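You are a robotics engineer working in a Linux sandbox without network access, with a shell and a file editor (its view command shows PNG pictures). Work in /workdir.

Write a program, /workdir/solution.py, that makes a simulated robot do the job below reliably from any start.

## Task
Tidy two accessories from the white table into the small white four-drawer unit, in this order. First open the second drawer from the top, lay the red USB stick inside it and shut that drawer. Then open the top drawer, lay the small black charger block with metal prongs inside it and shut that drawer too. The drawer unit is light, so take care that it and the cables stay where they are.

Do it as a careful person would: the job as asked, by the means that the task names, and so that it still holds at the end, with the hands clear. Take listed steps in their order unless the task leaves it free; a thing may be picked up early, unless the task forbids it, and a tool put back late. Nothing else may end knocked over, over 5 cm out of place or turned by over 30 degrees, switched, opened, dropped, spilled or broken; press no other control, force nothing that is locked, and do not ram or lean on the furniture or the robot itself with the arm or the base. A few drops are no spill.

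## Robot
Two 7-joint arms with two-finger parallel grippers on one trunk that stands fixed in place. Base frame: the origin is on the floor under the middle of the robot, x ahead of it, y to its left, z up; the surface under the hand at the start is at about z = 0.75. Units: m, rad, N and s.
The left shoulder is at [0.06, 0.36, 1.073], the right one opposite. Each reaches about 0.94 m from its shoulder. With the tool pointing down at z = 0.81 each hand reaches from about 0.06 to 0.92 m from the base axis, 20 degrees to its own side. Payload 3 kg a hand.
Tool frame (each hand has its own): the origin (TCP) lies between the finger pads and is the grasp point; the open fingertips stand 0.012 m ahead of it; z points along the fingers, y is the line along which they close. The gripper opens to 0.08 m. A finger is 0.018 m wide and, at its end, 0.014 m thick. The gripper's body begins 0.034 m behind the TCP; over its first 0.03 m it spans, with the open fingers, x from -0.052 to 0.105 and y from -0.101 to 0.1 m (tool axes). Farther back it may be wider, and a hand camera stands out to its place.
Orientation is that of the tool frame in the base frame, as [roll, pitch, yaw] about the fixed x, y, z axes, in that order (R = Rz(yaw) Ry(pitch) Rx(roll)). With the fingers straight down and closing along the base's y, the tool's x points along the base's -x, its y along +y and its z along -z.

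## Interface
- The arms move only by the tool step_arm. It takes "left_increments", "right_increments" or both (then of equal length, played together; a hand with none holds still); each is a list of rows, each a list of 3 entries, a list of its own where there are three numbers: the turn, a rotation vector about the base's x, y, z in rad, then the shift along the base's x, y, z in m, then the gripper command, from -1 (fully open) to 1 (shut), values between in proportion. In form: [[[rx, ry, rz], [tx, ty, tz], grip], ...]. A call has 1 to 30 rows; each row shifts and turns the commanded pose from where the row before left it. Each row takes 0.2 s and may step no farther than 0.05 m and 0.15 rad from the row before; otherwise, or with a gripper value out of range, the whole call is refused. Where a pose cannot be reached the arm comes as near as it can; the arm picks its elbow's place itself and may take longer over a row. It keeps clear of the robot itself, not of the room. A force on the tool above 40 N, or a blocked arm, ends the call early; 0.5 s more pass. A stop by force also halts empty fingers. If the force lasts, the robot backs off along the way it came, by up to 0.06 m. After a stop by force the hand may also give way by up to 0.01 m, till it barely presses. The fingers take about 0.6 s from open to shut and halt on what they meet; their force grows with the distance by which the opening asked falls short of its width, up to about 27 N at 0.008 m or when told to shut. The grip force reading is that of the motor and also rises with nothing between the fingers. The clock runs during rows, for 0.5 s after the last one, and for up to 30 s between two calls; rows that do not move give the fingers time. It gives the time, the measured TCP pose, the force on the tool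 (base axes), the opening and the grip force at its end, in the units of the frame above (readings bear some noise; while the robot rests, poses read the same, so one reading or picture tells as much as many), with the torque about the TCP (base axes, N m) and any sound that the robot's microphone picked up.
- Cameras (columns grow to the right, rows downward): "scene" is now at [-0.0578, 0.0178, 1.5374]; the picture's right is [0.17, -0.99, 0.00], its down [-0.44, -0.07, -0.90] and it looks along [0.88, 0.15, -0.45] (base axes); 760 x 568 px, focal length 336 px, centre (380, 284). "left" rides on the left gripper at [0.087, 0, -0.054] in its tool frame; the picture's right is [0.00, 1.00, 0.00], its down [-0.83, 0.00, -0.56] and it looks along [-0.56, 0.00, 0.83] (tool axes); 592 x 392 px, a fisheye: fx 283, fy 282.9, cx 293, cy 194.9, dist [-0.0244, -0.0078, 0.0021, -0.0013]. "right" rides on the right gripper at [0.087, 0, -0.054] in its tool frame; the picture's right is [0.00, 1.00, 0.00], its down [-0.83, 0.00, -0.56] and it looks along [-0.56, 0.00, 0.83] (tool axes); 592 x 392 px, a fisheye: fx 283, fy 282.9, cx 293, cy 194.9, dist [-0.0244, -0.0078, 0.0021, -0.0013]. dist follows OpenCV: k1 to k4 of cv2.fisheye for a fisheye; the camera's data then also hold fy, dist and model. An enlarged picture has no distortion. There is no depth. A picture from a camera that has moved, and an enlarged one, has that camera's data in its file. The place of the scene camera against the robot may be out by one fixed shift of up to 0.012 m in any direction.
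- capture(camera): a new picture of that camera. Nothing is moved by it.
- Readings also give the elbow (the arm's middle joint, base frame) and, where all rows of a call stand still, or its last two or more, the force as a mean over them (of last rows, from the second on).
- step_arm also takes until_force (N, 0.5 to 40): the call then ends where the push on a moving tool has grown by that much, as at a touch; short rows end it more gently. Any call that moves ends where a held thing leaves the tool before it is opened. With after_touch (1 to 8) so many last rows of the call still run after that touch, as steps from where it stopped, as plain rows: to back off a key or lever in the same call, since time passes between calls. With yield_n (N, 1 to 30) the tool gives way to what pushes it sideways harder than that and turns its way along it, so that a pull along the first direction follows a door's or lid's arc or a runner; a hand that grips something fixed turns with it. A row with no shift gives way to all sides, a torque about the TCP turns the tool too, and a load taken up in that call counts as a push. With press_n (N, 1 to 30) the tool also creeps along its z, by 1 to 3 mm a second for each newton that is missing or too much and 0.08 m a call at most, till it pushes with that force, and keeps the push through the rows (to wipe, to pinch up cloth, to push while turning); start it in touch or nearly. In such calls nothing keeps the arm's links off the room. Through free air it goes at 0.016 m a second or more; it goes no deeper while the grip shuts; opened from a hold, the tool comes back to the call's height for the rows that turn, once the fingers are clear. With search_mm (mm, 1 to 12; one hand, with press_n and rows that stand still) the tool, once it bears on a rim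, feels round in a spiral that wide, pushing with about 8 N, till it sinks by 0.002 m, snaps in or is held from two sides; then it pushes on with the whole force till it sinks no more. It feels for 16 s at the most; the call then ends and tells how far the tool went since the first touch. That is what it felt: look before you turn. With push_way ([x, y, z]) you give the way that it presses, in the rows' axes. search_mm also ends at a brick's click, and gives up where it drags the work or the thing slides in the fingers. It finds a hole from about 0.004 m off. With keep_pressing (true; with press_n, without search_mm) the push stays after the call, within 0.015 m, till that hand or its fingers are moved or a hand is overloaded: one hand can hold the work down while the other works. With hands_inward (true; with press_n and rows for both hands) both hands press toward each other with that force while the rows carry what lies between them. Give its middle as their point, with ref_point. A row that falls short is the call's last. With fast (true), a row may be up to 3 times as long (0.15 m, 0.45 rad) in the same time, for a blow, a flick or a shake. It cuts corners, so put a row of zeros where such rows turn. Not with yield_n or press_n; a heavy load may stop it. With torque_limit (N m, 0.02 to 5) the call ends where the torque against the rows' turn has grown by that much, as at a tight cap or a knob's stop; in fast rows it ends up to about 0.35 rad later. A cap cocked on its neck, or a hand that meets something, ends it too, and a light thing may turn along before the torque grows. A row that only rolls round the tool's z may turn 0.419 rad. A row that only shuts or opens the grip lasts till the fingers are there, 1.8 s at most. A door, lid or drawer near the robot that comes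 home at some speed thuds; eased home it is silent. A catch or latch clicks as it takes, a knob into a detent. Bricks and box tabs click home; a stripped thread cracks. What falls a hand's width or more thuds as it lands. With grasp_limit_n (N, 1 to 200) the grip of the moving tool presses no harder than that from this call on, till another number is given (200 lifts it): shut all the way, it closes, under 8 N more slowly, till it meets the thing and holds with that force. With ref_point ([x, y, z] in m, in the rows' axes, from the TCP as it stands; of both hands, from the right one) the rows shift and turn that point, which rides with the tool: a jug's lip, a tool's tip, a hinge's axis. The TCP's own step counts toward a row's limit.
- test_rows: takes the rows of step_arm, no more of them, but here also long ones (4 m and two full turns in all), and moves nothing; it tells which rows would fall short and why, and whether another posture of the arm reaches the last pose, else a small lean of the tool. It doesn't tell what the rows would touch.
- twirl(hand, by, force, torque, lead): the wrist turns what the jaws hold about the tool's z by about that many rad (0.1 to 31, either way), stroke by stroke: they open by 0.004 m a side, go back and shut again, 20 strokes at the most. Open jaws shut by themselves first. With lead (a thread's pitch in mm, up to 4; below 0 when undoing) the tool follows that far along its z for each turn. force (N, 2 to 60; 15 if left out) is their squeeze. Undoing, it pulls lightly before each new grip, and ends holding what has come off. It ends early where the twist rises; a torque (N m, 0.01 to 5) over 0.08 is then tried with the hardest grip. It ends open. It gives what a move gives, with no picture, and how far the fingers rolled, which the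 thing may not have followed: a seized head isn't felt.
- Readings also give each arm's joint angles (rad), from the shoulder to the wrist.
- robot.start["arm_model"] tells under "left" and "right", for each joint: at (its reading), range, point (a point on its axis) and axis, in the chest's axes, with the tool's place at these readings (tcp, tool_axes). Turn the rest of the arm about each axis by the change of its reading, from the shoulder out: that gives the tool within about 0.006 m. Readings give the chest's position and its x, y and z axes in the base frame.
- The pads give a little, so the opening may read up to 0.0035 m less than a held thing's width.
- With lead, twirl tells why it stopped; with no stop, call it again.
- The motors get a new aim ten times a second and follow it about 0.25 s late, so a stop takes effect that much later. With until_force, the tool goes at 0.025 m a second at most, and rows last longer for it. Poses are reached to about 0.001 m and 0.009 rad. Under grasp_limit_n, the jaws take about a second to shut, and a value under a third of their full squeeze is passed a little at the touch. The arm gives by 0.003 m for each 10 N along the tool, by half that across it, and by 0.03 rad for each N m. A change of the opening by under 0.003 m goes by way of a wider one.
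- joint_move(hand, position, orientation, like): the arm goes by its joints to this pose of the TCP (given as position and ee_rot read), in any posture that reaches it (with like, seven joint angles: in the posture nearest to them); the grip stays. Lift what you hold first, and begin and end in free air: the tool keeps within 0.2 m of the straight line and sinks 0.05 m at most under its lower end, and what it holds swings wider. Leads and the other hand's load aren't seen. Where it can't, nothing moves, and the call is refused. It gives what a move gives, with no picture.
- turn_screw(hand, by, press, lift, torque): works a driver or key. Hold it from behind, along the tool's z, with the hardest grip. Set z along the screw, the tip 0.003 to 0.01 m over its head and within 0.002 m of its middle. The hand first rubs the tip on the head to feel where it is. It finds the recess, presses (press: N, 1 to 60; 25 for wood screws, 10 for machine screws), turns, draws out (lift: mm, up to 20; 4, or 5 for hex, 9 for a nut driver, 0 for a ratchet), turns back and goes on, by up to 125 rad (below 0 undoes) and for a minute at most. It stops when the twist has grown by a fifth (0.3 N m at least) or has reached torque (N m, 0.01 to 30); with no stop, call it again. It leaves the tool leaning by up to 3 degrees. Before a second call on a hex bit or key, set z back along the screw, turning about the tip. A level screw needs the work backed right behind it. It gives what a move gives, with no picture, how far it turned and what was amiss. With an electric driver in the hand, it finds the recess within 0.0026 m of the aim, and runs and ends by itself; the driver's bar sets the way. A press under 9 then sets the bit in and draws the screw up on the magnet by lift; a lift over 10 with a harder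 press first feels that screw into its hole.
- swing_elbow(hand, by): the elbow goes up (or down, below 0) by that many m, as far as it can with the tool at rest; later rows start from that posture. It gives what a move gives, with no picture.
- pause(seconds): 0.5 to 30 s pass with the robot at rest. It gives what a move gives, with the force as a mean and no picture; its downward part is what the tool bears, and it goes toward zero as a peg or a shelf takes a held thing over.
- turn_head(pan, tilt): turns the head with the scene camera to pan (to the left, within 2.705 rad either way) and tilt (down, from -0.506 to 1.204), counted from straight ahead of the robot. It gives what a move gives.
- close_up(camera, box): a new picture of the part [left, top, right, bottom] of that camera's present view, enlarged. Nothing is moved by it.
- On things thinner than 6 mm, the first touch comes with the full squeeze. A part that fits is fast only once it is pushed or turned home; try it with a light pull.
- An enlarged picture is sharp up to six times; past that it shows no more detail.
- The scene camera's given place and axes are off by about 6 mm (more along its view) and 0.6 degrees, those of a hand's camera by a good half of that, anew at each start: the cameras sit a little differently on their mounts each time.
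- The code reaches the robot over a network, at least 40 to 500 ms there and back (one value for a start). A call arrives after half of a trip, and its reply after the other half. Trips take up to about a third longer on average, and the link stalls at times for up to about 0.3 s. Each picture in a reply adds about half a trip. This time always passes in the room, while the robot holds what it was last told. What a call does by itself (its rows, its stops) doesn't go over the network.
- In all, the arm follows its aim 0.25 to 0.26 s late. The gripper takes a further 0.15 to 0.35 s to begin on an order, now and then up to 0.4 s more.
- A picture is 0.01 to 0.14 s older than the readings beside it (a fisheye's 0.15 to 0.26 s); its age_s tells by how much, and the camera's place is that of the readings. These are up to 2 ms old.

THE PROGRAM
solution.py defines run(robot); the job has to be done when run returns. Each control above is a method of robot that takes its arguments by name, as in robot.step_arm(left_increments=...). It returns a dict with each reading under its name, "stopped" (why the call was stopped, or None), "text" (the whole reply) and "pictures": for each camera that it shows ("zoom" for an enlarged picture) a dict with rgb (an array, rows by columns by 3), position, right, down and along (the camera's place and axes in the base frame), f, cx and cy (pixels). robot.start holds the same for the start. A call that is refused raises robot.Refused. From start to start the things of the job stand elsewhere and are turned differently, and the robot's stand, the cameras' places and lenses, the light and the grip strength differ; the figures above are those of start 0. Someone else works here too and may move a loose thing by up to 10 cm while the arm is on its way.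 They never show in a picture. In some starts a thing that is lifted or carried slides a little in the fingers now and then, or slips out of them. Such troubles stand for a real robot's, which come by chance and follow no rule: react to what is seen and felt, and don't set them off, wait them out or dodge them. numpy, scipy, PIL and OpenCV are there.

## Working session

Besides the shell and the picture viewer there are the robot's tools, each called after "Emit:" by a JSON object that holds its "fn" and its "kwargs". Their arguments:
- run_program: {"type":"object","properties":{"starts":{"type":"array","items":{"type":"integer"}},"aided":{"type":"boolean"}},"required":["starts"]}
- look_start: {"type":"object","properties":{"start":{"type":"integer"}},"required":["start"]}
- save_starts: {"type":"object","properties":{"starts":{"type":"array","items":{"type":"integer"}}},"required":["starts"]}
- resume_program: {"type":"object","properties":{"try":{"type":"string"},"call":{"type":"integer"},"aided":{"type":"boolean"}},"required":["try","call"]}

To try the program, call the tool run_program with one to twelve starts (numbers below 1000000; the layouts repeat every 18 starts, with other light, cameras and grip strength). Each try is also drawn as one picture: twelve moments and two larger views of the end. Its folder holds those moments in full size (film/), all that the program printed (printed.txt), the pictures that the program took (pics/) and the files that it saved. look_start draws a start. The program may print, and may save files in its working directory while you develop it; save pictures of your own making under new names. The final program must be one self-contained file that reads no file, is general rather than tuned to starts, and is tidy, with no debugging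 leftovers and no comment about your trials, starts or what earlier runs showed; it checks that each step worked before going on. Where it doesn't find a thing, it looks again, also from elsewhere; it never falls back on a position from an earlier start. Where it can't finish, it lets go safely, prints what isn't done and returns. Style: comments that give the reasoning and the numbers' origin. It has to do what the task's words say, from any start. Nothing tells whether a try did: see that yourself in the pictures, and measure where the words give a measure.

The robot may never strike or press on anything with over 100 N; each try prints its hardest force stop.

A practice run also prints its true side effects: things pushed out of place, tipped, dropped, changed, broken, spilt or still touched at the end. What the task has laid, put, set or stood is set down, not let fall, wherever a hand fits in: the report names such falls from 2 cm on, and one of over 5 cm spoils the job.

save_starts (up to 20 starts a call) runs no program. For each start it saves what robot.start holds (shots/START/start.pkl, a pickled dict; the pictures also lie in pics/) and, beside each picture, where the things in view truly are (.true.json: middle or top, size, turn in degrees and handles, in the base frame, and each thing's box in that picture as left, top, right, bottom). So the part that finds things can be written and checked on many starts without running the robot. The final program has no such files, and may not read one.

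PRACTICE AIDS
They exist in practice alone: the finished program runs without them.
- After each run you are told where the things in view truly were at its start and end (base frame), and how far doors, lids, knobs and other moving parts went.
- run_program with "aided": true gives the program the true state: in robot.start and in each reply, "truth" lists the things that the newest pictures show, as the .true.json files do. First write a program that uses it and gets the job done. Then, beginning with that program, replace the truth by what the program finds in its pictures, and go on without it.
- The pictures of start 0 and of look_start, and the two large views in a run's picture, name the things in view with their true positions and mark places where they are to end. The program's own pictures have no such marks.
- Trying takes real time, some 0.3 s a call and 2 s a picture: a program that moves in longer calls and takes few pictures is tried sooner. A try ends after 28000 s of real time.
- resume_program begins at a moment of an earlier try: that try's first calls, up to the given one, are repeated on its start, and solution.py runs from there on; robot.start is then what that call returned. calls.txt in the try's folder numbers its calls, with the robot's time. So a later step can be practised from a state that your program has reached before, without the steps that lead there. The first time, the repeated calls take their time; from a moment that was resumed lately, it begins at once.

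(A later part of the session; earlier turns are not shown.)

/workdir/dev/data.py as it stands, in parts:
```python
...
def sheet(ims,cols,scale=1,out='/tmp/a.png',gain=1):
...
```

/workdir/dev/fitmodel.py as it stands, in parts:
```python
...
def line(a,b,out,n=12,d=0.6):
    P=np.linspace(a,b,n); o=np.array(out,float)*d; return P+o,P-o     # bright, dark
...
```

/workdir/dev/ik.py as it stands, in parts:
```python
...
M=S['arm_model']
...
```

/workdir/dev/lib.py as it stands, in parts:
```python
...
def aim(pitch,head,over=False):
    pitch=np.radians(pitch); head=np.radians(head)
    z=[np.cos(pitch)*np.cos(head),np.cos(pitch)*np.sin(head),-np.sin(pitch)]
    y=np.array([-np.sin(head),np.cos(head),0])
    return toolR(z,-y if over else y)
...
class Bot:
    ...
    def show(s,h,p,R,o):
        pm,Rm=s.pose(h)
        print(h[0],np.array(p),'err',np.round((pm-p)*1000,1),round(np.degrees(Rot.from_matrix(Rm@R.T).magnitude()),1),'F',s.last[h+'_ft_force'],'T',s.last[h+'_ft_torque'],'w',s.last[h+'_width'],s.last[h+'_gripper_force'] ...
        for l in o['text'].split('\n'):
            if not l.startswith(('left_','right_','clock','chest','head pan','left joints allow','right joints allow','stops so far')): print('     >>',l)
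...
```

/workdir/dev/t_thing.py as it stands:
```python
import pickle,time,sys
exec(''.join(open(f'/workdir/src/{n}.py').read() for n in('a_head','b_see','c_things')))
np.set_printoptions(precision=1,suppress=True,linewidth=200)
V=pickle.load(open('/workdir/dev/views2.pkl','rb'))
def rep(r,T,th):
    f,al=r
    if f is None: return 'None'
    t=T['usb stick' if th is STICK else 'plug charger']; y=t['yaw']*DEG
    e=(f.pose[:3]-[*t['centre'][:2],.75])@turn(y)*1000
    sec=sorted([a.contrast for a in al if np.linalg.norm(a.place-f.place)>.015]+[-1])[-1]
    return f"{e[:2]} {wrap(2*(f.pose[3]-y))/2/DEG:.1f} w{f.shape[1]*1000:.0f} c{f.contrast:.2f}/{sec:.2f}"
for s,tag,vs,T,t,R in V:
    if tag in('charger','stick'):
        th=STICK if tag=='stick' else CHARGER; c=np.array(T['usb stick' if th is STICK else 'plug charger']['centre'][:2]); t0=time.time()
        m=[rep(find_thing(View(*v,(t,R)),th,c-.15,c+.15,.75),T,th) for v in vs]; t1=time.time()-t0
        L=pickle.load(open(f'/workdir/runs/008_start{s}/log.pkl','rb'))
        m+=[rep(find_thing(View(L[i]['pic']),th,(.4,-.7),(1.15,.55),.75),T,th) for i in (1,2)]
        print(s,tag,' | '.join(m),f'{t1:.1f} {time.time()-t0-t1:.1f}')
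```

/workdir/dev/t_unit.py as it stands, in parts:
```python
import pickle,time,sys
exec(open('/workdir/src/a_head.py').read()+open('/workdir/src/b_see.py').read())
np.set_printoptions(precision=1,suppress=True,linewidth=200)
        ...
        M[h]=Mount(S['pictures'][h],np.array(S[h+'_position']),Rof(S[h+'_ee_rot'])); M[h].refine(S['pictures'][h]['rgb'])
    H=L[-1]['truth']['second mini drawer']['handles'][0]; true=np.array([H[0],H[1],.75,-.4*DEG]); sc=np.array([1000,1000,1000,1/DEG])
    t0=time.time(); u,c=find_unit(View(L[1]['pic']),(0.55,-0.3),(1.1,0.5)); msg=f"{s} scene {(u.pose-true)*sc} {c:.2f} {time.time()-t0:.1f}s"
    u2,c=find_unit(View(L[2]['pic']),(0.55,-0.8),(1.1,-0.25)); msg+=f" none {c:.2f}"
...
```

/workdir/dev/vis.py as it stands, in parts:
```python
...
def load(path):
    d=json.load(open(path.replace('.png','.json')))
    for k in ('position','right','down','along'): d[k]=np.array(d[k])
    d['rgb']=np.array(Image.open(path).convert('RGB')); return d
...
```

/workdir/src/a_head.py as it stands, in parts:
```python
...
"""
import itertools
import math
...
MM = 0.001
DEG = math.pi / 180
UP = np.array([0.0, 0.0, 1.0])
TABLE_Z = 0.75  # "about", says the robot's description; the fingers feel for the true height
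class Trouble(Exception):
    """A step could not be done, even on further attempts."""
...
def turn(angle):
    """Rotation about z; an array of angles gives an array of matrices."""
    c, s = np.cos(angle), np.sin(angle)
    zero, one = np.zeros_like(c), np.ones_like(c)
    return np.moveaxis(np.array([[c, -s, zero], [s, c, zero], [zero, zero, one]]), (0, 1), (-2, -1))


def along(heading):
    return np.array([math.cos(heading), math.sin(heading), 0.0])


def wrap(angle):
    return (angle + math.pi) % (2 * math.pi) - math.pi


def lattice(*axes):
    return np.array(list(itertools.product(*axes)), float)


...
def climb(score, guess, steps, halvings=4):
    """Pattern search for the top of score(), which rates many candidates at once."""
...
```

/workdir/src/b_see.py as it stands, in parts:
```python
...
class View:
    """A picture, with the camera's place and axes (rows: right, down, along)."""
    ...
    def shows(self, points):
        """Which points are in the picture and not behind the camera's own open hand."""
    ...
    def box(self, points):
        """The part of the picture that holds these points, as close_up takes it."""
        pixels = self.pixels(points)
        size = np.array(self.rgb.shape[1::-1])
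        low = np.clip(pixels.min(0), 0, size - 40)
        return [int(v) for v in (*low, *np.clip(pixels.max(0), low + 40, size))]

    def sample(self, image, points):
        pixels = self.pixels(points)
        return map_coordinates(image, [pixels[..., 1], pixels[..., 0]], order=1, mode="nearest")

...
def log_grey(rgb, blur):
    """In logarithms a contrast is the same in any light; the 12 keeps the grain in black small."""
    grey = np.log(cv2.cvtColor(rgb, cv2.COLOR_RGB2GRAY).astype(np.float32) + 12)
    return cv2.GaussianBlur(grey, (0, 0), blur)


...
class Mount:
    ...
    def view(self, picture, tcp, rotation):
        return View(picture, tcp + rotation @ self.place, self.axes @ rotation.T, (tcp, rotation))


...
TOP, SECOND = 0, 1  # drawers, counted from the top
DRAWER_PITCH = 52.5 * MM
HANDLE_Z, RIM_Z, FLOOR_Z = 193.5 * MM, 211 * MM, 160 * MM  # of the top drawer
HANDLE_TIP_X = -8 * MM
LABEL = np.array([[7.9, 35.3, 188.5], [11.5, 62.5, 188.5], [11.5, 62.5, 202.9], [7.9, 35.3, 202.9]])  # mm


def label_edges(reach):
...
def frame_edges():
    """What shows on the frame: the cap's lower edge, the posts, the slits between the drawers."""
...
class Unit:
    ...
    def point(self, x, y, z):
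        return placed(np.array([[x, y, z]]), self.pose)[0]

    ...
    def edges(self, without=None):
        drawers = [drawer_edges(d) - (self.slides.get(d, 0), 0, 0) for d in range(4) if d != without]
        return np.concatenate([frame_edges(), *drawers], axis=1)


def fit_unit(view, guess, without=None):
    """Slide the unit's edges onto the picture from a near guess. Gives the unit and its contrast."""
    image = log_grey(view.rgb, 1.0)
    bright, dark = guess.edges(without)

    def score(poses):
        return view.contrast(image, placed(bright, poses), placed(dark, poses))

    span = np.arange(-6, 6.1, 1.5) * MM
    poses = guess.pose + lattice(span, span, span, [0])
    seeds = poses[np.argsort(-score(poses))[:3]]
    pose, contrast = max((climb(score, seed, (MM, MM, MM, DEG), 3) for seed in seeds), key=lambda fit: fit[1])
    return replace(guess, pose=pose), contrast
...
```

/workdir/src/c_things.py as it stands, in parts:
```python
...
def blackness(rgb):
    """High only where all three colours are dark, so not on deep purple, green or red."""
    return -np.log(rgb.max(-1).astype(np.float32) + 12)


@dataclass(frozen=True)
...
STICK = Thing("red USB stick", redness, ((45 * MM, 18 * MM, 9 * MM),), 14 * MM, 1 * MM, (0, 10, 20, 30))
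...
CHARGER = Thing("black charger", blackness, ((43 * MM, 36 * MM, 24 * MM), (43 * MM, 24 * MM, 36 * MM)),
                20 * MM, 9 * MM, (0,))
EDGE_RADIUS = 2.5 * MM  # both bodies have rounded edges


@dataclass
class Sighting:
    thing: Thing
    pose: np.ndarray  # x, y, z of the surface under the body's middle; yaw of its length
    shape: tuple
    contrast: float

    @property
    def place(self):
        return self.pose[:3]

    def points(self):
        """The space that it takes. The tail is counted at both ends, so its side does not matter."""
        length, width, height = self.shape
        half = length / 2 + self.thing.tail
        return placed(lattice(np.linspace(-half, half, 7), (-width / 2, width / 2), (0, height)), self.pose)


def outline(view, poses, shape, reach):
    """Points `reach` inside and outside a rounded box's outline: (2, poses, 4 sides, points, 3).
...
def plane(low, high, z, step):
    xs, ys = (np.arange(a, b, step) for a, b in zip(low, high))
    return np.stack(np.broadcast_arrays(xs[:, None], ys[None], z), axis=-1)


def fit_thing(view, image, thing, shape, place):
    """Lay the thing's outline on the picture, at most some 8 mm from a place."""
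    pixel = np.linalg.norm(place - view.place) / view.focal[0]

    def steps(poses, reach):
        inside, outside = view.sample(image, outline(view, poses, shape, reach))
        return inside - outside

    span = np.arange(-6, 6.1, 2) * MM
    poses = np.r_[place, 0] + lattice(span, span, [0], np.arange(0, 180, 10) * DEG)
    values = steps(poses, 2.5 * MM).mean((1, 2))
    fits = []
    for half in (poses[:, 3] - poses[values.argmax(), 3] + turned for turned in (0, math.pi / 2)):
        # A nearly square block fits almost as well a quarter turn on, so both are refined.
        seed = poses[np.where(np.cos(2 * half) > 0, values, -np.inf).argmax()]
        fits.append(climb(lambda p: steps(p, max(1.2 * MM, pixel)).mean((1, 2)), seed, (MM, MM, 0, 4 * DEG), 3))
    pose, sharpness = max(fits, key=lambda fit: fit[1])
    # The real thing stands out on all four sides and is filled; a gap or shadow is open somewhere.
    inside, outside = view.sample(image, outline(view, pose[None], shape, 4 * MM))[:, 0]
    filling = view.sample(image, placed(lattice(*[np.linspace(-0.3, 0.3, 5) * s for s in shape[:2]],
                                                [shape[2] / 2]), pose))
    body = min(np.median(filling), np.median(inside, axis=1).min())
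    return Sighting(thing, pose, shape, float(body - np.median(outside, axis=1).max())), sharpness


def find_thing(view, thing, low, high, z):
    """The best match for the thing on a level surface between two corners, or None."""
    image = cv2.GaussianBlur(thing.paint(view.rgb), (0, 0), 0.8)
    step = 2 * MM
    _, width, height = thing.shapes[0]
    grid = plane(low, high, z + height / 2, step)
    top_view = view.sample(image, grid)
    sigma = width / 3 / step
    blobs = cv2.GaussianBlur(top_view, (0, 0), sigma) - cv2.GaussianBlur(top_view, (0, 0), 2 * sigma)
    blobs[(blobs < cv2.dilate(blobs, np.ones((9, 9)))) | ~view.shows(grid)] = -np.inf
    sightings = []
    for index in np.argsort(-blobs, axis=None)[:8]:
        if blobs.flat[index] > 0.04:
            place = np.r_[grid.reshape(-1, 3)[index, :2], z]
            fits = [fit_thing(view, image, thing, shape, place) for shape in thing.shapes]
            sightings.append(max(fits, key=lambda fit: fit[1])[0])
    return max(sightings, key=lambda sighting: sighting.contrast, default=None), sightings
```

```bash
cd /workdir/src; python3 - <<'E'
s=open('c_things.py').read()
s=s.replace('''    """High only where all three colours are dark, so not on deep purple, green or red."""
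    return -np.log(rgb.max(-1).astype(np.float32) + 12)
''','''    """High only where all three colours are dark, so not on deep purple, green or red."""
    cast = np.median(rgb[::4, ::4], axis=(0, 1)) + 1  # most of any view is white table or wall
    return -np.log((rgb * (cast.max() / cast)).max(-1) + 12).astype(np.float32)
''')
a=s.index('def fit_thing'); b=s.index('def find_thing')
s=s[:a]+'''def fit_thing(view, image, thing, place):
    """Lay the thing's outline on the picture, at most some 8 mm from a place."""
    length, width, height = thing.shapes[0]
    ring = np.array([along(a) for a in np.arange(0, 360, 15) * DEG])
    body, ground = (np.median(view.sample(image, place + radius * ring + UP * height / 2))
                    for radius in (0.3 * width, length))
    # Between these levels lies the outline; lettering, highlights and shadows lie beyond them.
    levels = np.clip(image, *np.sort(ground + (body - ground) * np.array([0.3, 0.8])))

    def score(poses, shape, reaches=(0.8 * MM, 2 * MM, 4 * MM)):
        return np.mean([np.subtract(*view.sample(levels, outline(view, poses, shape, reach))).mean((1, 2))
                        for reach in reaches], axis=0)

    span = np.arange(-6, 6.1, 2) * MM
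    poses = np.r_[place, 0] + lattice(span, span, [0], np.arange(0, 180, 10) * DEG)
    fits = []
    for shape in thing.shapes:
        values = score(poses, shape, [3 * MM])
        # A nearly square block fits almost as well a quarter turn on, so both are refined.
        alike = np.cos(2 * (poses[:, 3] - poses[values.argmax(), 3])) > 0
        for half in (alike, ~alike):
            seed = poses[half][values[half].argmax()]
            fits.append((*climb(lambda p: score(p, shape), seed, (MM, MM, 0, 4 * DEG), 3), shape))
    pose, _, shape = max(fits, key=lambda fit: fit[1])
    # The real thing stands out on all four sides; a gap or a shadow is open somewhere.
    inside, outside = np.median(view.sample(image, outline(view, pose[None], shape, 4 * MM))[:, 0], axis=-1)
    return Sighting(thing, pose, shape, float(min(body, inside.min()) - outside.max()))


'''+s[b:]
s=s.replace('''            fits = [fit_thing(view, image, thing, shape, place) for shape in thing.shapes]
            sightings.append(max(fits, key=lambda fit: fit[1])[0])
''','''            sightings.append(fit_thing(view, image, thing, place))
''')
open('c_things.py','w').write(s)
E
time python3 /workdir/dev/t_thing.py | sort -k2,2 -s
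```

```text
1 charger [-10.9  -1.2] 1.0 w36 c0.49/0.05 | [-10.8  -1.2] 1.0 w36 c0.58/0.06 | [-19.6  10.8] -2.5 w36 c0.64/0.29 | [253.4  -2.1] 86.0 w24 c0.26/0.01 3.6 2.3
2 charger [-9.6  0.6] 0.0 w36 c0.49/0.05 | [-9.8  0.9] 1.0 w36 c0.50/0.05 | [1.4 5.5] -1.5 w24 c0.35/0.16 | [342.7 -25.9] -30.0 w24 c0.11/0.00 3.5 3.9
3 charger [-10.1  -0.9] 0.5 w36 c0.46/0.05 | [-10.1  -0.9] 0.0 w36 c0.51/0.08 | [-25.5   5.6] 8.5 w24 c0.83/0.22 | [ 424.2 -113.9] -10.5 w24 c0.11/0.07 3.9 3.4
5 charger [-10.1  -0.6] 1.5 w36 c0.48/0.01 | [-10.   -0.7] 0.0 w36 c0.52/0.01 | [-3.3 29.3] -2.5 w36 c0.56/-0.07 | [272.5   9.9] -90.0 w24 c0.37/-0.00 3.8 4.0
9 charger [-10.1  -0.1] 3.5 w36 c0.58/0.05 | [-10.1  -0.6] 0.0 w36 c0.53/0.04 | [ -3.1 -10. ] -2.5 w36 c0.69/0.29 | [ 447.5 -135.5] -28.0 w24 c0.04/0.01 4.2 3.8
12 charger [-9.8 -0.2] -1.0 w36 c0.51/0.06 | [-10.   -0.1] 0.5 w36 c0.55/0.08 | [-2.3 28.6] -6.5 w24 c0.44/-0.03 | [300.6  -9. ] -11.5 w24 c-0.01/-0.02 3.8 3.7
13 charger [-9.9 -0.7] 0.0 w36 c0.48/0.02 | [-10.4  -0.9] 0.5 w36 c0.53/0.01 | [ 6.1 11.1] 5.5 w36 c0.70/-0.06 | [300.5 -25.5] -19.5 w24 c0.11/0.05 3.7 4.0
14 charger [-10.6  -0.4] 0.5 w36 c0.53/-0.05 | [-10.4  -0.1] 1.0 w36 c0.54/0.01 | [-6.8  2.3] -2.5 w36 c0.53/0.16 | [957.9 281.1] 57.0 w36 c0.09/0.01 3.7 4.1
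1 stick [-5.9 -0.8] 0.0 w18 c0.73/-0.00 | [-6.1 -0.9] 0.0 w18 c0.76/-0.00 | [-1.8 11.3] 0.0 w18 c0.71/0.06 | [-1.8 11.3] 0.0 w18 c0.71/0.09 1.3 1.7
2 stick [-6.6  0.6] 4.0 w18 c0.56/-0.44 | [-6.3  0.8] 3.0 w18 c0.60/-1.00 | [110.5 237.5] -64.0 w18 c-0.00/-0.00 | [-15.9 -17.7] -1.0 w18 c0.66/-0.00 0.9 2.0
3 stick [-5.9  0.3] 0.5 w18 c0.72/0.00 | [-5.9  0.3] -0.5 w18 c0.74/-1.00 | [164.  197.5] -75.0 w18 c0.00/-0.00 | [12.8 -6.7] 1.0 w18 c0.60/-0.00 0.8 1.9
5 stick [-4.7 -0.4] 0.0 w18 c0.79/-1.00 | [-4.7 -0.3] 0.0 w18 c0.80/-1.00 | [-103.6  254.8] -5.5 w18 c0.25/0.03 | [ 12.2 -16.5] -0.5 w18 c0.61/0.25 0.7 2.0
9 stick [-6.8  1.2] -3.0 w18 c0.51/0.02 | [-6.9  1.3] -2.5 w18 c0.62/0.00 | [ 3.5 -2.3] -1.5 w18 c0.58/0.12 | [ 3.1 -2.3] -2.0 w18 c0.61/0.13 1.6 1.9
12 stick [-7.2  1.3] -4.0 w18 c0.63/-0.00 | [-10.4   1.9] -0.5 w18 c0.68/-1.00 | [-16.6  35.2] 0.0 w18 c0.36/0.00 | [-17.4  34.8] -1.5 w18 c0.63/0.00 1.3 2.0
13 stick [-11.8   0.8] 0.0 w18 c0.51/-1.00 | [-7.3  0.4] -1.5 w18 c0.62/-1.00 | [ -64.7 -265.3] -32.0 w18 c0.20/0.01 | [-8.3 24.8] -3.5 w18 c0.43/0.10 0.7 2.2
14 stick [-8.6 -1. ] -1.0 w18 c0.59/-0.00 | [-6.   0.1] 3.0 w18 c0.57/-1.00 | [-13.9  -2.8] 5.0 w18 c0.52/0.20 | [-13.9  -3. ] 4.5 w18 c0.52/0.12 0.7 1.7
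real	1m24.007s
user	1m21.863s
sys	0m0.876s
```

```bash
cd /workdir; cat > /tmp/t.py <<'E'
import sys; sys.path.insert(0,'/workdir/dev')
from ik import *
for h in ('left','right'):
    m=M[h]; print(h,np.array(m['axis'][6])@np.array(m['tool_axes'][2]),m['point'][1],m['range'])
def R(h,p,s): return aim(p,h)@Rot.from_euler('z',s,degrees=True).as_matrix()
S_=np.array([0,0,1.073])
def wd(p,r):
    d=p-0.207*r[:,2]-S_; a=d@r[:,2]; return np.hypot(a,np.linalg.norm(d-a*r[:,2])-0.088)
for bank in (0,8):
  for pitch in (35,40,45,50,55,60,70):
    row=[]
    for h in (0,-10,-20,-30,-40,-50):
        r=R(h,pitch,180+bank); c=r@[-0.009,-0.048,0.012]
        rs=[x for x in np.arange(.8,.95,.001) if wd(np.array([x,0,.759])-c,r)<0.716]; row.append(max(rs))
    print(bank,pitch,np.round(row,3),'other finger',round((r@[0,.096,0])[2]*1000),'box',round((r@[-.052,-.015,-.046]-c)[2]*1000),'body',round((r@[-.02,-.1,-.034]-c)[2]*1000))
import json
for i in range(18):
    T={t['name']:t for t in json.load(open(f'shots/{i}/pics/000_scene.true.json'))['things']} if 0 else None
    import glob; f=glob.glob(f'shots/{i}/pics/*scene.true.json')[0]; J=json.load(open(f)); J=J if isinstance(J,list) else [v for v in J.values() if isinstance(v,list)][0]
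    t=[t for t in J if t['name']=='usb stick']
    if t:
        t=t[0]; c=np.array(t['centre'][:2])-0.0065*np.array([np.cos(np.radians(t['yaw'])),np.sin(np.radians(t['yaw']))]); print(i,c.round(3),t['yaw'],round(np.hypot(c[0]-.06,c[1]+.36),3),end=' | ')
E
python3 /tmp/t.py
```

```text
left -1.00000001 [0.06, 0.36, 0.0] [[-2.86234, 2.86234], [-1.72788, 1.72788], [-2.86234, 2.86234], [0.10472, 3.03687], [-2.86234, 2.86234], [-0.57596, 3.12414], [-3.64774, 2.07694]]
right 1.00000004 [0.06, -0.36, 0.0] [[-2.86234, 2.86234], [-1.72788, 1.72788], [-2.86234, 2.86234], [0.10472, 3.03687], [-2.86234, 2.86234], [-0.57596, 3.12414], [-3.64774, 2.07694]]
0 35 [0.893 0.902 0.911 0.917 0.916 0.908] other finger 0 box -2 body 17
0 40 [0.894 0.902 0.91  0.914 0.913 0.905] other finger 0 box 4 body 21
0 45 [0.892 0.9   0.907 0.91  0.909 0.902] other finger 0 box 11 body 25
0 50 [0.888 0.896 0.902 0.905 0.904 0.898] other finger 0 box 17 body 28
0 55 [0.881 0.889 0.895 0.898 0.897 0.892] other finger 0 box 23 body 31
0 60 [0.873 0.881 0.887 0.89  0.89  0.886] other finger 0 box 29 body 34
0 70 [0.85  0.858 0.865 0.869 0.871 0.87 ] other finger 0 box 40 body 39
8 35 [0.895 0.904 0.913 0.919 0.918 0.909] other finger -11 box -5 body 23
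8 40 [0.896 0.905 0.912 0.917 0.915 0.907] other finger -10 box 1 body 27
8 45 [0.895 0.903 0.91  0.913 0.912 0.904] other finger -9 box 8 body 30
8 50 [0.892 0.9   0.906 0.908 0.907 0.9  ] other finger -9 box 14 body 33
8 55 [0.886 0.894 0.9   0.902 0.901 0.895] other finger -8 box 20 body 36
8 60 [0.878 0.886 0.892 0.894 0.894 0.889] other finger -7 box 27 body 38
8 70 [0.856 0.864 0.871 0.874 0.876 0.874] other finger -5 box 38 body 42
0 [ 0.906 -0.212] 137.0 0.859 | 1 [ 0.881 -0.14 ] -27.0 0.85 | 2 [ 0.952 -0.263] 72.0 0.897 | 3 [ 0.894 -0.359] 55.0 0.834 | 4 [ 0.947 -0.277] 63.0 0.891 | 5 [ 0.9   -0.357] 7.0 0.84 | 6 [ 0.964 -0.298] 135.0 0.906 | 7 [ 0.921 -0.245] 20.0 0.869 | 8 [ 0.959 -0.265] 84.0 0.904 | 9 [ 0.914 -0.163] -131.0 0.877 | 10 [ 0.935 -0.24 ] 51.0 0.883 | 11 [ 0.952 -0.213] -141.0 0.904 | 12 [ 0.894 -0.242] -121.0 0.843 | 13 [ 0.909 -0.475] -147.0 0.857 | 14 [ 0.953 -0.219] 118.0 0.904 | 15 [ 0.951 -0.284] -111.0 0.895 | 16 [ 0.942 -0.309] 93.0 0.884 | 17 [ 0.898 -0.176] -111.0 0.858 | 
```

```bash
cd /workdir/src; python3 - <<'E'
s=open('c_things.py').read()
a=s.index('def fit_thing')
s=s[:a]+'''def fit_thing(view, image, thing, place):
    """Lay the thing's outline on the picture, at most some 8 mm from a place. None if it is no match."""
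    length, width, height = thing.shapes[0]
    ring = np.array([along(a) for a in np.arange(0, 360, 15) * DEG])
    body, ground = (np.percentile(view.sample(image, place + radius * ring + UP * height / 2), 65)
                    for radius in (0.35 * width, length))
    if body - ground < THING_CONTRAST:
        return None
    # Between these levels lies the outline; lettering, highlights and shadows lie beyond them.
    levels = np.clip(image, *(ground + (body - ground) * np.array([0.3, 0.75])))

    def score(poses, shape, reaches=(0.8 * MM, 2 * MM, 4 * MM)):
        return np.mean([np.subtract(*view.sample(levels, outline(view, poses, shape, reach))).mean((1, 2))
                        for reach in reaches], axis=0)

    span = np.arange(-6, 6.1, 2) * MM
    poses = np.r_[place, 0] + lattice(span, span, [0], np.arange(0, 180, 10) * DEG)
    fits = []
    for shape in thing.shapes:
        values = score(poses, shape, [3 * MM])
        # A nearly square block fits almost as well a quarter turn on, so both are refined.
        alike = np.cos(2 * (poses[:, 3] - poses[values.argmax(), 3])) > 0
        for half in (alike, ~alike):
            seed = poses[half][values[half].argmax()]
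            fits.append((*climb(lambda p: score(p, shape), seed, (MM, MM, 0, 4 * DEG), 3), shape))
    pose, _, shape = max(fits, key=lambda fit: fit[1])
    # The real thing stands out on all four sides; a gap or a shadow is open somewhere.
    inside, outside = np.median(view.sample(image, outline(view, pose[None], shape, 4 * MM))[:, 0], axis=-1)
    contrast = float(min(body, inside.min()) - outside.max())
    return Sighting(thing, pose, shape, contrast) if contrast >= THING_CONTRAST else None


def find_things(view, thing, low, high, z):
    """Matches for the thing on a level surface between two corners, the best first."""
    image = cv2.GaussianBlur(thing.paint(view.rgb), (0, 0), 0.8)
    step = 2 * MM
    _, width, height = thing.shapes[0]
    grid = plane(low, high, z + height / 2, step)
    top_view = view.sample(image, grid)
    sigma = width / 3 / step
    blobs = cv2.GaussianBlur(top_view, (0, 0), sigma) - cv2.GaussianBlur(top_view, (0, 0), 2 * sigma)
    blobs[(blobs < cv2.dilate(blobs, np.ones((9, 9)))) | ~view.shows(grid)] = 0
    peaks = [i for i in np.argsort(-blobs, axis=None)[:10] if blobs.flat[i] > 0.04]
    sightings = [fit_thing(view, image, thing, np.r_[grid.reshape(-1, 3)[i, :2], z]) for i in peaks]
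    return sorted(filter(None, sightings), key=lambda sighting: -sighting.contrast)


class FreeTable:
    """How much bare table there is round each spot near a thing.

    White cables on a white table show only by their fine shadows, so any fine detail counts
    as in the way: cables, plugs, the table's edge, and whatever the picture does not show.
    """
    SPAN, STEP = 0.22, 1 * MM

    def __init__(self, view, sighting):
        self.corner = sighting.place[:2] - self.SPAN
        grid = plane(self.corner, self.corner + 2 * self.SPAN, sighting.place[2] + 3 * MM, self.STEP)
        top_view = view.sample(log_grey(view.rgb, 0.7), grid)
        detail = np.abs(cv2.GaussianBlur(top_view, (0, 0), 1) - cv2.GaussianBlur(top_view, (0, 0), 3))
        taken = (cv2.blur(detail, (5, 5)) > 0.02) | ~view.shows(grid)
        own = np.linalg.norm(grid - sighting.place, axis=-1) < sighting.shape[0] / 2 + sighting.thing.tail + 0.012
        self.room = cv2.distanceTransform((~taken | own).astype(np.uint8), cv2.DIST_L2, 3) * self.STEP

    def room_at(self, points):
        indices = (np.asarray(points)[..., :2] - self.corner) / self.STEP
        return map_coordinates(self.room, np.moveaxis(indices, -1, 0), order=0)

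'''
s=s.replace('''EDGE_RADIUS = 2.5 * MM  # both bodies have rounded edges
''','''EDGE_RADIUS = 2.5 * MM  # both bodies have rounded edges
THING_CONTRAST = 0.25  # half of what the black block shows against a shaded table
''')
s=s.replace('''    pose: np.ndarray  # x, y, z of the surface under the body's middle; yaw of its length
    shape: tuple
    contrast: float
''','''    pose: np.ndarray  # x, y, z of the surface under the body's middle; yaw of its length
    shape: tuple
    contrast: float
    view: View
''').replace("Sighting(thing, pose, shape, contrast)","Sighting(thing, pose, shape, contrast, view)")
s=s.replace('''    def __init__(self, view, sighting):
        self.corner''','''    def __init__(self, sighting):
        view = sighting.view
        self.corner''')
open('c_things.py','w').write(s)

s=open('b_see.py').read()
s=s.replace('''        return np.concatenate([frame_edges(), *drawers], axis=1)
''','''        return np.concatenate([frame_edges(), *drawers], axis=1)

    def opened(self, drawer):
        return replace(self, slides={drawer: self.slides.get(drawer, PULL)})

    def distance(self, points):
        """From each point to the unit, taking an open drawer as a solid block."""
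        boxes = [((0.008, -0.078, 0), (0.235, 0.078, 0.229)), ((HANDLE_TIP_X, -0.022, 0), (0.02, 0.022, 0.205))]
        for drawer, slide in self.slides.items():
            floor, rim = FLOOR_Z - drawer * DRAWER_PITCH - 2 * MM, RIM_Z - drawer * DRAWER_PITCH
            boxes += [((0.005 - slide, -0.074, floor), (0.02, 0.074, rim)),
                      ((HANDLE_TIP_X - slide, -0.022, floor), (0.02, 0.022, rim))]
        local = self.local(points)
        return np.min([np.linalg.norm(local - np.clip(local, low, high), axis=-1) for low, high in boxes], axis=0)
''')
s=s.replace('''HANDLE_TIP_X = -8 * MM
''','''HANDLE_TIP_X = -8 * MM
PULL = 0.14  # the runners end at 0.15, and from there on the unit would come along
UNIT_CONTRAST = 0.5  # the unit gives about 1, anything else under 0.3
''')
open('b_see.py','w').write(s)
E
cat > d_plan.py <<'E'

# ----------------------------------------------------------------------------- the hand and its ways

@dataclass(frozen=True)
class Pose:
    """A hand's pose. Blending these angles, unlike matrices, never winds the wrist the wrong way."""
    tcp: np.ndarray
    heading: float  # of the fingers, seen from above
    pitch: float  # of the fingers below level
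    spin: float = 0.0  # about the fingers; at 0 the jaws close level, with the camera underneath

    @property
    def rotation(self):
        c, s = math.cos(self.pitch), math.sin(self.pitch)
        return turn(self.heading) @ np.array([[-s, 0, c], [0, 1, 0], [-c, 0, -s]]) @ turn(self.spin)

    @property
    def angles(self):
        return np.array([self.heading, self.pitch, self.spin])

    def moved(self, shift):
        return replace(self, tcp=self.tcp + shift)

    def at_height(self, z):
        return self.moved(UP * (z - self.tcp[2]))

    def bringing(self, tool_point, target):
        """The same attitude, with a point of the tool at the target."""
        return replace(self, tcp=target - self.rotation @ tool_point)

    def carries(self, tool_points):
        return self.tcp + tool_points @ self.rotation.T

    def toward(self, other, share):
        return Pose(self.tcp + share * (other.tcp - self.tcp), *(self.angles + share * (other.angles - self.angles)))

    def steps_to(self, other, shift, angle):
        return max(1, math.ceil(np.linalg.norm(other.tcp - self.tcp) / shift),
                   math.ceil(np.abs(other.angles - self.angles).sum() / angle))


def shell(low, high):
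    """Points at most 14 mm apart on the faces of a box. Takes mm, gives m."""
    points = lattice(*[np.linspace(a, b, math.ceil(abs(b - a) / 14) + 1) for a, b in zip(low, high)])
    return points[(np.isclose(points, low) | np.isclose(points, high)).any(1)] * MM


# In the tool frame, from the robot's description and from pictures of the hand: the gripper's
# body, the box at its back, the camera, and the last link of the arm.
BODY = np.vstack([shell((-20, -101, -110), (20, 101, -34)), shell((-52, -15, -83), (-20, 15, -46)),
                  shell((72, -21, -83), (100, 21, -50)), shell((20, -21, -95), (108, 21, -65)),
                  shell((-40, -40, -220), (40, 40, -110))])
FULL_OPENING = 0.08
# The wrist's centre lies 0.207 behind the TCP and 0.088 aside, and at most 0.719 from the shoulder.
WRIST_BACK, WRIST_ASIDE, WRIST_REACH = 0.207, 0.088, 0.716
CABLE_HEIGHT = 0.014  # two cables, one across the other
MARGIN = 0.01  # kept from the unit: a touch cannot be felt, as it slides at under 1 N


def fingers(opening):
    half = opening / 2 / MM
    return np.vstack([shell((-9, s * half, -34), (9, s * (half + 14), 12)) for s in (-1, 1)]
                     + [shell((-9, s * half, -34), (9, s * (half + 25), -22)) for s in (-1, 1)])


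def hand(opening):
    return np.vstack([BODY, fingers(opening)])


class Planner:
    """Chooses poses for one arm that it reaches and that keep the hand off unit, table and cables."""

    def __init__(self, sign):
        self.sign = sign  # 1 for the left arm, -1 for the right, which is its mirror image
        self.shoulder = np.array([0.06, 0.36 * sign, 1.073])

    def bearing(self, point):
        return math.atan2(point[1] - self.shoulder[1], point[0] - self.shoulder[0])

    def reaches(self, pose, spare=0.0):
        axis = pose.rotation[:, 2]
        span = pose.tcp - WRIST_BACK * axis - self.shoulder
        aside = np.linalg.norm(np.cross(span, axis)) - WRIST_ASIDE
        return math.hypot(span @ axis, aside) <= WRIST_REACH - spare

    def route(self, start, goal, points, unit):
        """Waypoints to the goal: straight if that is clear, else up, across and down, as low as can be."""
        def gap(pose):
            carried = pose.carries(points)
            return min(unit.distance(carried).min(), carried[:, 2].min() - TABLE_Z - CABLE_HEIGHT)

        def clear(path):
            for a, b in zip([start] + path, path):
                count = a.steps_to(b, 0.015, 0.15)
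                for pose in (a.toward(b, i / count) for i in range(1, count + 1)):
                    if gap(pose) < needed or not self.reaches(pose, -3 * MM):
                        return False
            return True

        needed = min(2 * MARGIN, gap(start), gap(goal)) - MM
        if clear([goal]):
            return [goal]
        lowest = min(start.tcp[2], goal.tcp[2])
        for back, height in itertools.product((0, 0.04, 0.1, 0.2), np.arange(lowest, 1.15, 0.015)):
            path = [end.at_height(max(height, end.tcp[2])).moved(-back * along(self.bearing(end.tcp)))
                    for end in (start, goal)] + [goal]
            if clear(path):
                return path
        raise Trouble("there is no clear way for the hand")

    def lookout(self, place, unit):
        """A pose from which the camera sees a place on the table from some 0.2 m."""
        points = hand(FULL_OPENING)
        for height, back, swing in itertools.product((0.11, 0.2, 0.29), (0.03, 0.07, 0.12, 0.18), (0, -30, 30)):
            heading = self.bearing(place) + swing * DEG * self.sign
            pose = Pose(place + UP * height - back * along(heading), heading, 72 * DEG)
            sight = np.linspace(pose.carries(np.array([0.087, 0, -0.054])), place, 25)
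            if (self.reaches(pose, 5 * MM) and unit.distance(pose.carries(points)).min() > 3 * MARGIN
                    and unit.distance(sight).min() > MARGIN):
                return pose
        return None

    def grip(self, sighting, unit, spare=0.0):
        """The best way to grip a thing across its width, from above: (cost, pose, opening) or None.

        The hand leans only about the line along which the jaws close, so that both fingertips
        are equally low. Leaning adds reach; over 25 degrees the camera would brush the cables.
        """
        thing, width = sighting.thing, sighting.shape[1]
        bearing = self.bearing(sighting.place)
        skews = {side * skew for skew in thing.skews for side in (-1, 1)}
        options = []
        for skew, end, lean in itertools.product(skews, (0, 180), range(0, 26, 5)):
            swing = wrap(sighting.pose[3] + (skew + end) * DEG - bearing)
            if abs(swing) <= 100 * DEG:  # as far as the last joint turns both ways
                options.append((abs(skew) / 20 + abs(lean - 5) / 15 + abs(swing) / math.pi, skew, swing, lean))
        for cost, skew, swing, lean in sorted(options):
            pose = Pose(sighting.place, bearing + swing, (90 - lean) * DEG)
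            pose = pose.moved(UP * (thing.tip_z + sighting.place[2] - pose.carries(FINGERTIP)[2]))
            if not self.reaches(pose, spare):
                continue
            opening = width + 0.02 + 0.03 * abs(math.sin(skew * DEG))  # 10 mm spare on either side
            column = pose.carries(hand(opening)) + np.arange(0, 0.2, 0.04)[:, None, None] * UP
            if unit.distance(column).min() > MARGIN + spare:
                return cost, pose, opening
        return None

    def touch(self, point, unit, lowest=CABLE_HEIGHT, swings=(20, 30, 10, 40, 0, 55)):
        """The steepest pose with one open finger's tip on a point, or None.

        With the camera on top the hand can lie flat, and swung outward, its inner finger reaches
        farther than the TCP does. A slight spin keeps the other finger in the air.
        """
        for pitch, swing in itertools.product(range(60, 34, -5), swings):
            pose = Pose(point, self.bearing(point) + self.sign * swing * DEG, pitch * DEG, self.sign * 187 * DEG)
            pose = pose.bringing(self.pusher, point)
            if (self.reaches(pose) and pose.carries(BODY)[:, 2].min() > TABLE_Z + lowest
                    and unit.distance(pose.carries(OPEN_HAND)).min() > MARGIN):
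                return pose
        return None

    @property
    def pusher(self):
        return np.array([-0.009, 0.048 * self.sign, 0.012])  # the lower edge of that fingertip

    def slide(self, sighting, unit, opened):
        """Poses at the start and end of sliding a thing to where it can be gripped, or None."""
        top = sighting.place + UP * sighting.shape[2]
        lengthwise = along(sighting.pose[3])
        lengthwise *= -np.sign(lengthwise @ (top - self.shoulder))
        # Pressed in its middle it keeps its direction; failing that, nearer its near end.
        for offset, lowest in ((0, CABLE_HEIGHT), (0.007, 0.008), (0.014, 0.005)):
            contact = top + offset * lengthwise
            start = self.touch(contact, unit, lowest)
            if start:
                break
        else:
            return None
        table = FreeTable(sighting)
        options = []
        for distance, heading in itertools.product(np.arange(0.02, 0.19, 0.01), np.arange(0, 360, 10) * DEG):
            shift = distance * along(heading)
            room = table.room_at(np.linspace(sighting.place, sighting.place + shift, 12))
            # The open fingers need 45 mm round the thing's middle, the thing itself 30 mm on its way.
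            crowding = max(0, 0.045 - room[-1]) + np.maximum(0, 0.03 - room).mean()
            options.append((15 * distance + 150 * crowding, tuple(shift)))
        best_cost, best = np.inf, None
        for cost, shift in sorted(options):
            if cost >= best_cost:
                break
            grip = self.grip(replace(sighting, pose=sighting.pose + (*shift, 0)), opened, spare=6 * MM)
            if grip is None or cost + grip[0] >= best_cost:
                continue
            end = replace(start, pitch=max(start.pitch, 55 * DEG)).bringing(self.pusher, contact + shift)
            swept = [start.toward(end, share).carries(OPEN_HAND) for share in np.linspace(0.2, 1, 5)]
            if self.reaches(end) and unit.distance(np.array(swept)).min() > MARGIN:
                best_cost, best = cost + grip[0], (start, end)
        return best

    def lay(self, load, opening, unit, drawer):
        """The pose that holds a load (tool frame) lowest in the open drawer, or None.

        The gripper's body is wider than the drawer and must stay over the rim, which leaves
        the fingertips about 10 mm above the floor. Nothing may press on the drawer: the unit would tip.
        """
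        slide = unit.slides[drawer]
        rim, floor = (unit.pose[2] + z - drawer * DRAWER_PITCH for z in (RIM_Z, FLOOR_Z))
        low, high = np.array([0.021 - slide, -0.067]), np.array([0.005, 0.067])  # the inside that lies open
        inserted = np.vstack([load, fingers(opening)])
        cabinet = replace(unit, slides={})
        bearing = self.bearing(unit.point(-slide / 2, 0, 0))
        best_cost, best = np.inf, None
        for swing, lean in itertools.product(range(-50, 51, 10), range(0, 26, 5)):
            attitude = Pose(np.zeros(3), bearing + swing * DEG, (90 - lean) * DEG)
            z = max(rim + 3 * MM - attitude.carries(BODY)[:, 2].min(),
                    floor + 2 * MM - attitude.carries(inserted)[:, 2].min())
            footprint = (attitude.carries(inserted) @ turn(unit.pose[3]))[:, :2]
            for x, y in lattice(np.arange(0.04 - slide, -0.03, 0.005), np.arange(-0.04, 0.041, 0.01)):
                room = min((footprint.min(0) + (x, y) - low).min(), (high - footprint.max(0) - (x, y)).min())
                pose = replace(attitude, tcp=unit.point(x, y, z - unit.pose[2]))
                fall = pose.carries(load.mean(0))[2] - floor
                cost = fall - 0.5 * min(room, 0.015) + abs(swing) * 2e-5
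                if (room > 4 * MM and cost < best_cost and self.reaches(pose, 2 * MM)
                        and self.reaches(pose.moved(UP * 0.07))
                        and cabinet.distance(pose.carries(BODY)).min() > MARGIN):
                    best_cost, best = cost, pose
        return best

E
python3 - <<'E'
s=open('/workdir/src/d_plan.py').read()
s=s.replace('''class Planner:''','''OPEN_HAND = hand(FULL_OPENING)
FINGERTIP = np.array([0, 0, 0.012])


class Planner:''')
s=s.replace('''        points = hand(FULL_OPENING)
        for height, back''','''        for height, back''').replace("unit.distance(pose.carries(points)).min() > 3 * MARGIN","unit.distance(pose.carries(OPEN_HAND)).min() > 3 * MARGIN")
s=s.replace("def fingers(opening):","@functools.lru_cache\ndef fingers(opening):")
open('/workdir/src/d_plan.py','w').write(s)
s=open('/workdir/src/a_head.py').read()
s=s.replace("import itertools","import functools\nimport itertools")
open('/workdir/src/a_head.py','w').write(s)
E
cat > /workdir/dev/t_plan.py <<'E'
import pickle,time,sys
exec(''.join(open(f'/workdir/src/{n}.py').read() for n in('a_head','b_see','c_things','d_plan')))
sys.path.insert(0,'/workdir/dev'); from data import sheet
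np.set_printoptions(precision=3,suppress=True,linewidth=200)
V=pickle.load(open('/workdir/dev/views2.pkl','rb')); out=[]
P=lambda p: 'None' if p is None else f"{p.tcp} {np.round(p.angles/DEG)}"
for s,tag,vs,T,t,R in sorted(V,key=lambda v:v[1]):
    if tag in('charger','stick'):
        th=STICK if tag=='stick' else CHARGER; c=np.array(T['usb stick' if th is STICK else 'plug charger']['centre'][:2]); t0=time.time()
        H=T['second mini drawer']['handles'][0]; unit=Unit(np.array([H[0],H[1],.75,0])); d=SECOND if th is STICK else TOP
        f=find_things(View(*vs[0],(t,R)),th,c-.15,c+.15,.75)[0]; pl=Planner(-1 if th is STICK else 1)
        g=pl.grip(f,unit.opened(d)); m=f"{s} {tag} {f.pose[:2]} {f.pose[3]/DEG:.0f}"
        ft=FreeTable(f); im=np.dstack([np.clip(ft.room*4000,0,255)]*3).astype(np.uint8); im[ft.room==0]=(0,0,160)
        if g is None:
            sl=pl.slide(f,unit,unit.opened(d)); m+=f" slide {P(sl[0])}"
            sh=sl[1].carries(pl.pusher)-sl[0].carries(pl.pusher); f=replace(f,pose=f.pose+(*sh,0)); g=pl.grip(f,unit.opened(d)); m+=f" by {sh[:2]}"
            q=((f.place[:2]-ft.corner)*1000).astype(int); cv2.line(im,(220,220),(int(q[1]),int(q[0])),(255,0,0),3)
        out.append(im[::-1,::-1])
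        load=(replace(f,pose=np.r_[f.place,g[1].heading]).points()-g[1].tcp)@g[1].rotation
        l=pl.lay(load,f.shape[1]+.012,unit.opened(d),d)
        m+=f" grip {np.round(g[1].angles[:2]/DEG)} lay "+('None' if l is None else f"{unit.local(l.tcp)} {np.round(l.angles[:2]/DEG)} fall {(l.carries(load.mean(0))[2]-f.shape[2]/2-.75-FLOOR_Z+d*DRAWER_PITCH)*1000:.0f}")
        print(m,f'{time.time()-t0:.1f}s')
sheet(out,8,0.5)
E
rm -f /tmp/a.png; python3 /workdir/dev/t_plan.py
```

```text
1 charger [0.799 0.131] 90 grip [-90.  85.] lay [-0.06   0.     0.192] [-26.  75.] fall 11 2.9s
2 charger [0.751 0.18 ] 90 grip [-90.  85.] lay [-0.055  0.     0.183] [-14.  85.] fall 2 4.0s
3 charger [0.8  0.13] 92 grip [-88.  85.] lay [-0.06   0.     0.192] [-26.  75.] fall 11 3.6s
5 charger [0.75 0.18] 91 grip [-89.  85.] lay [-0.055  0.     0.183] [-14.  85.] fall 2 4.0s
9 charger [0.8  0.13] 92 grip [-88.  85.] lay [-0.06   0.     0.192] [-26.  75.] fall 11 3.4s
12 charger [0.8  0.23] 90 grip [-90.  85.] lay [-0.055  0.     0.183] [-20.  85.] fall 2 3.5s
13 charger [0.8  0.08] 94 grip [-85.  85.] lay [-0.065  0.01   0.201] [-39.  70.] fall 21 3.7s
14 charger [0.751 0.281] 92 grip [-88.  85.] lay [-0.055  0.     0.183] [-17.  85.] fall 2 3.6s
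1 stick [ 0.881 -0.141] 153 slide [ 0.892 -0.187  0.777] [   5.   60. -187.] by [ 0.   -0.14] grip [-27.  75.] lay [-0.065  0.     0.131] [25. 80.] fall 11 7.7s
2 stick [ 0.951 -0.263] 76 slide [ 0.944 -0.309  0.778] [ -14.   50. -187.] by [-0.108  0.019] grip [76. 85.] lay [-0.07  -0.01   0.129] [30. 85.] fall 9 8.2s
3 stick [ 0.894 -0.359] 56 grip [55. 65.] lay [-0.065  0.     0.131] [25. 80.] fall 12 2.4s
5 stick [ 0.902 -0.357] 7 grip [ 7. 75.] lay [-0.07  -0.01   0.129] [30. 85.] fall 9 2.6s
9 stick [ 0.916 -0.163] 46 slide [ 0.917 -0.211  0.777] [  -7.   60. -187.] by [-0.041 -0.113] grip [47. 80.] lay [-0.065  0.     0.131] [25. 80.] fall 11 5.0s
12 stick [ 0.896 -0.243] 55 grip [45. 65.] lay [-0.065  0.     0.158] [31. 65.] fall 39 3.1s
13 stick [ 0.911 -0.475] 30 grip [11. 65.] lay [-0.065  0.     0.131] [22. 80.] fall 12 2.8s
14 stick [ 0.955 -0.22 ] 121 slide [ 0.94  -0.264  0.778] [ -21.   45. -187.] by [-0.108 -0.019] grip [-59.  85.] lay [-0.075 -0.02   0.139] [36. 75.] fall 19 10.0s
```

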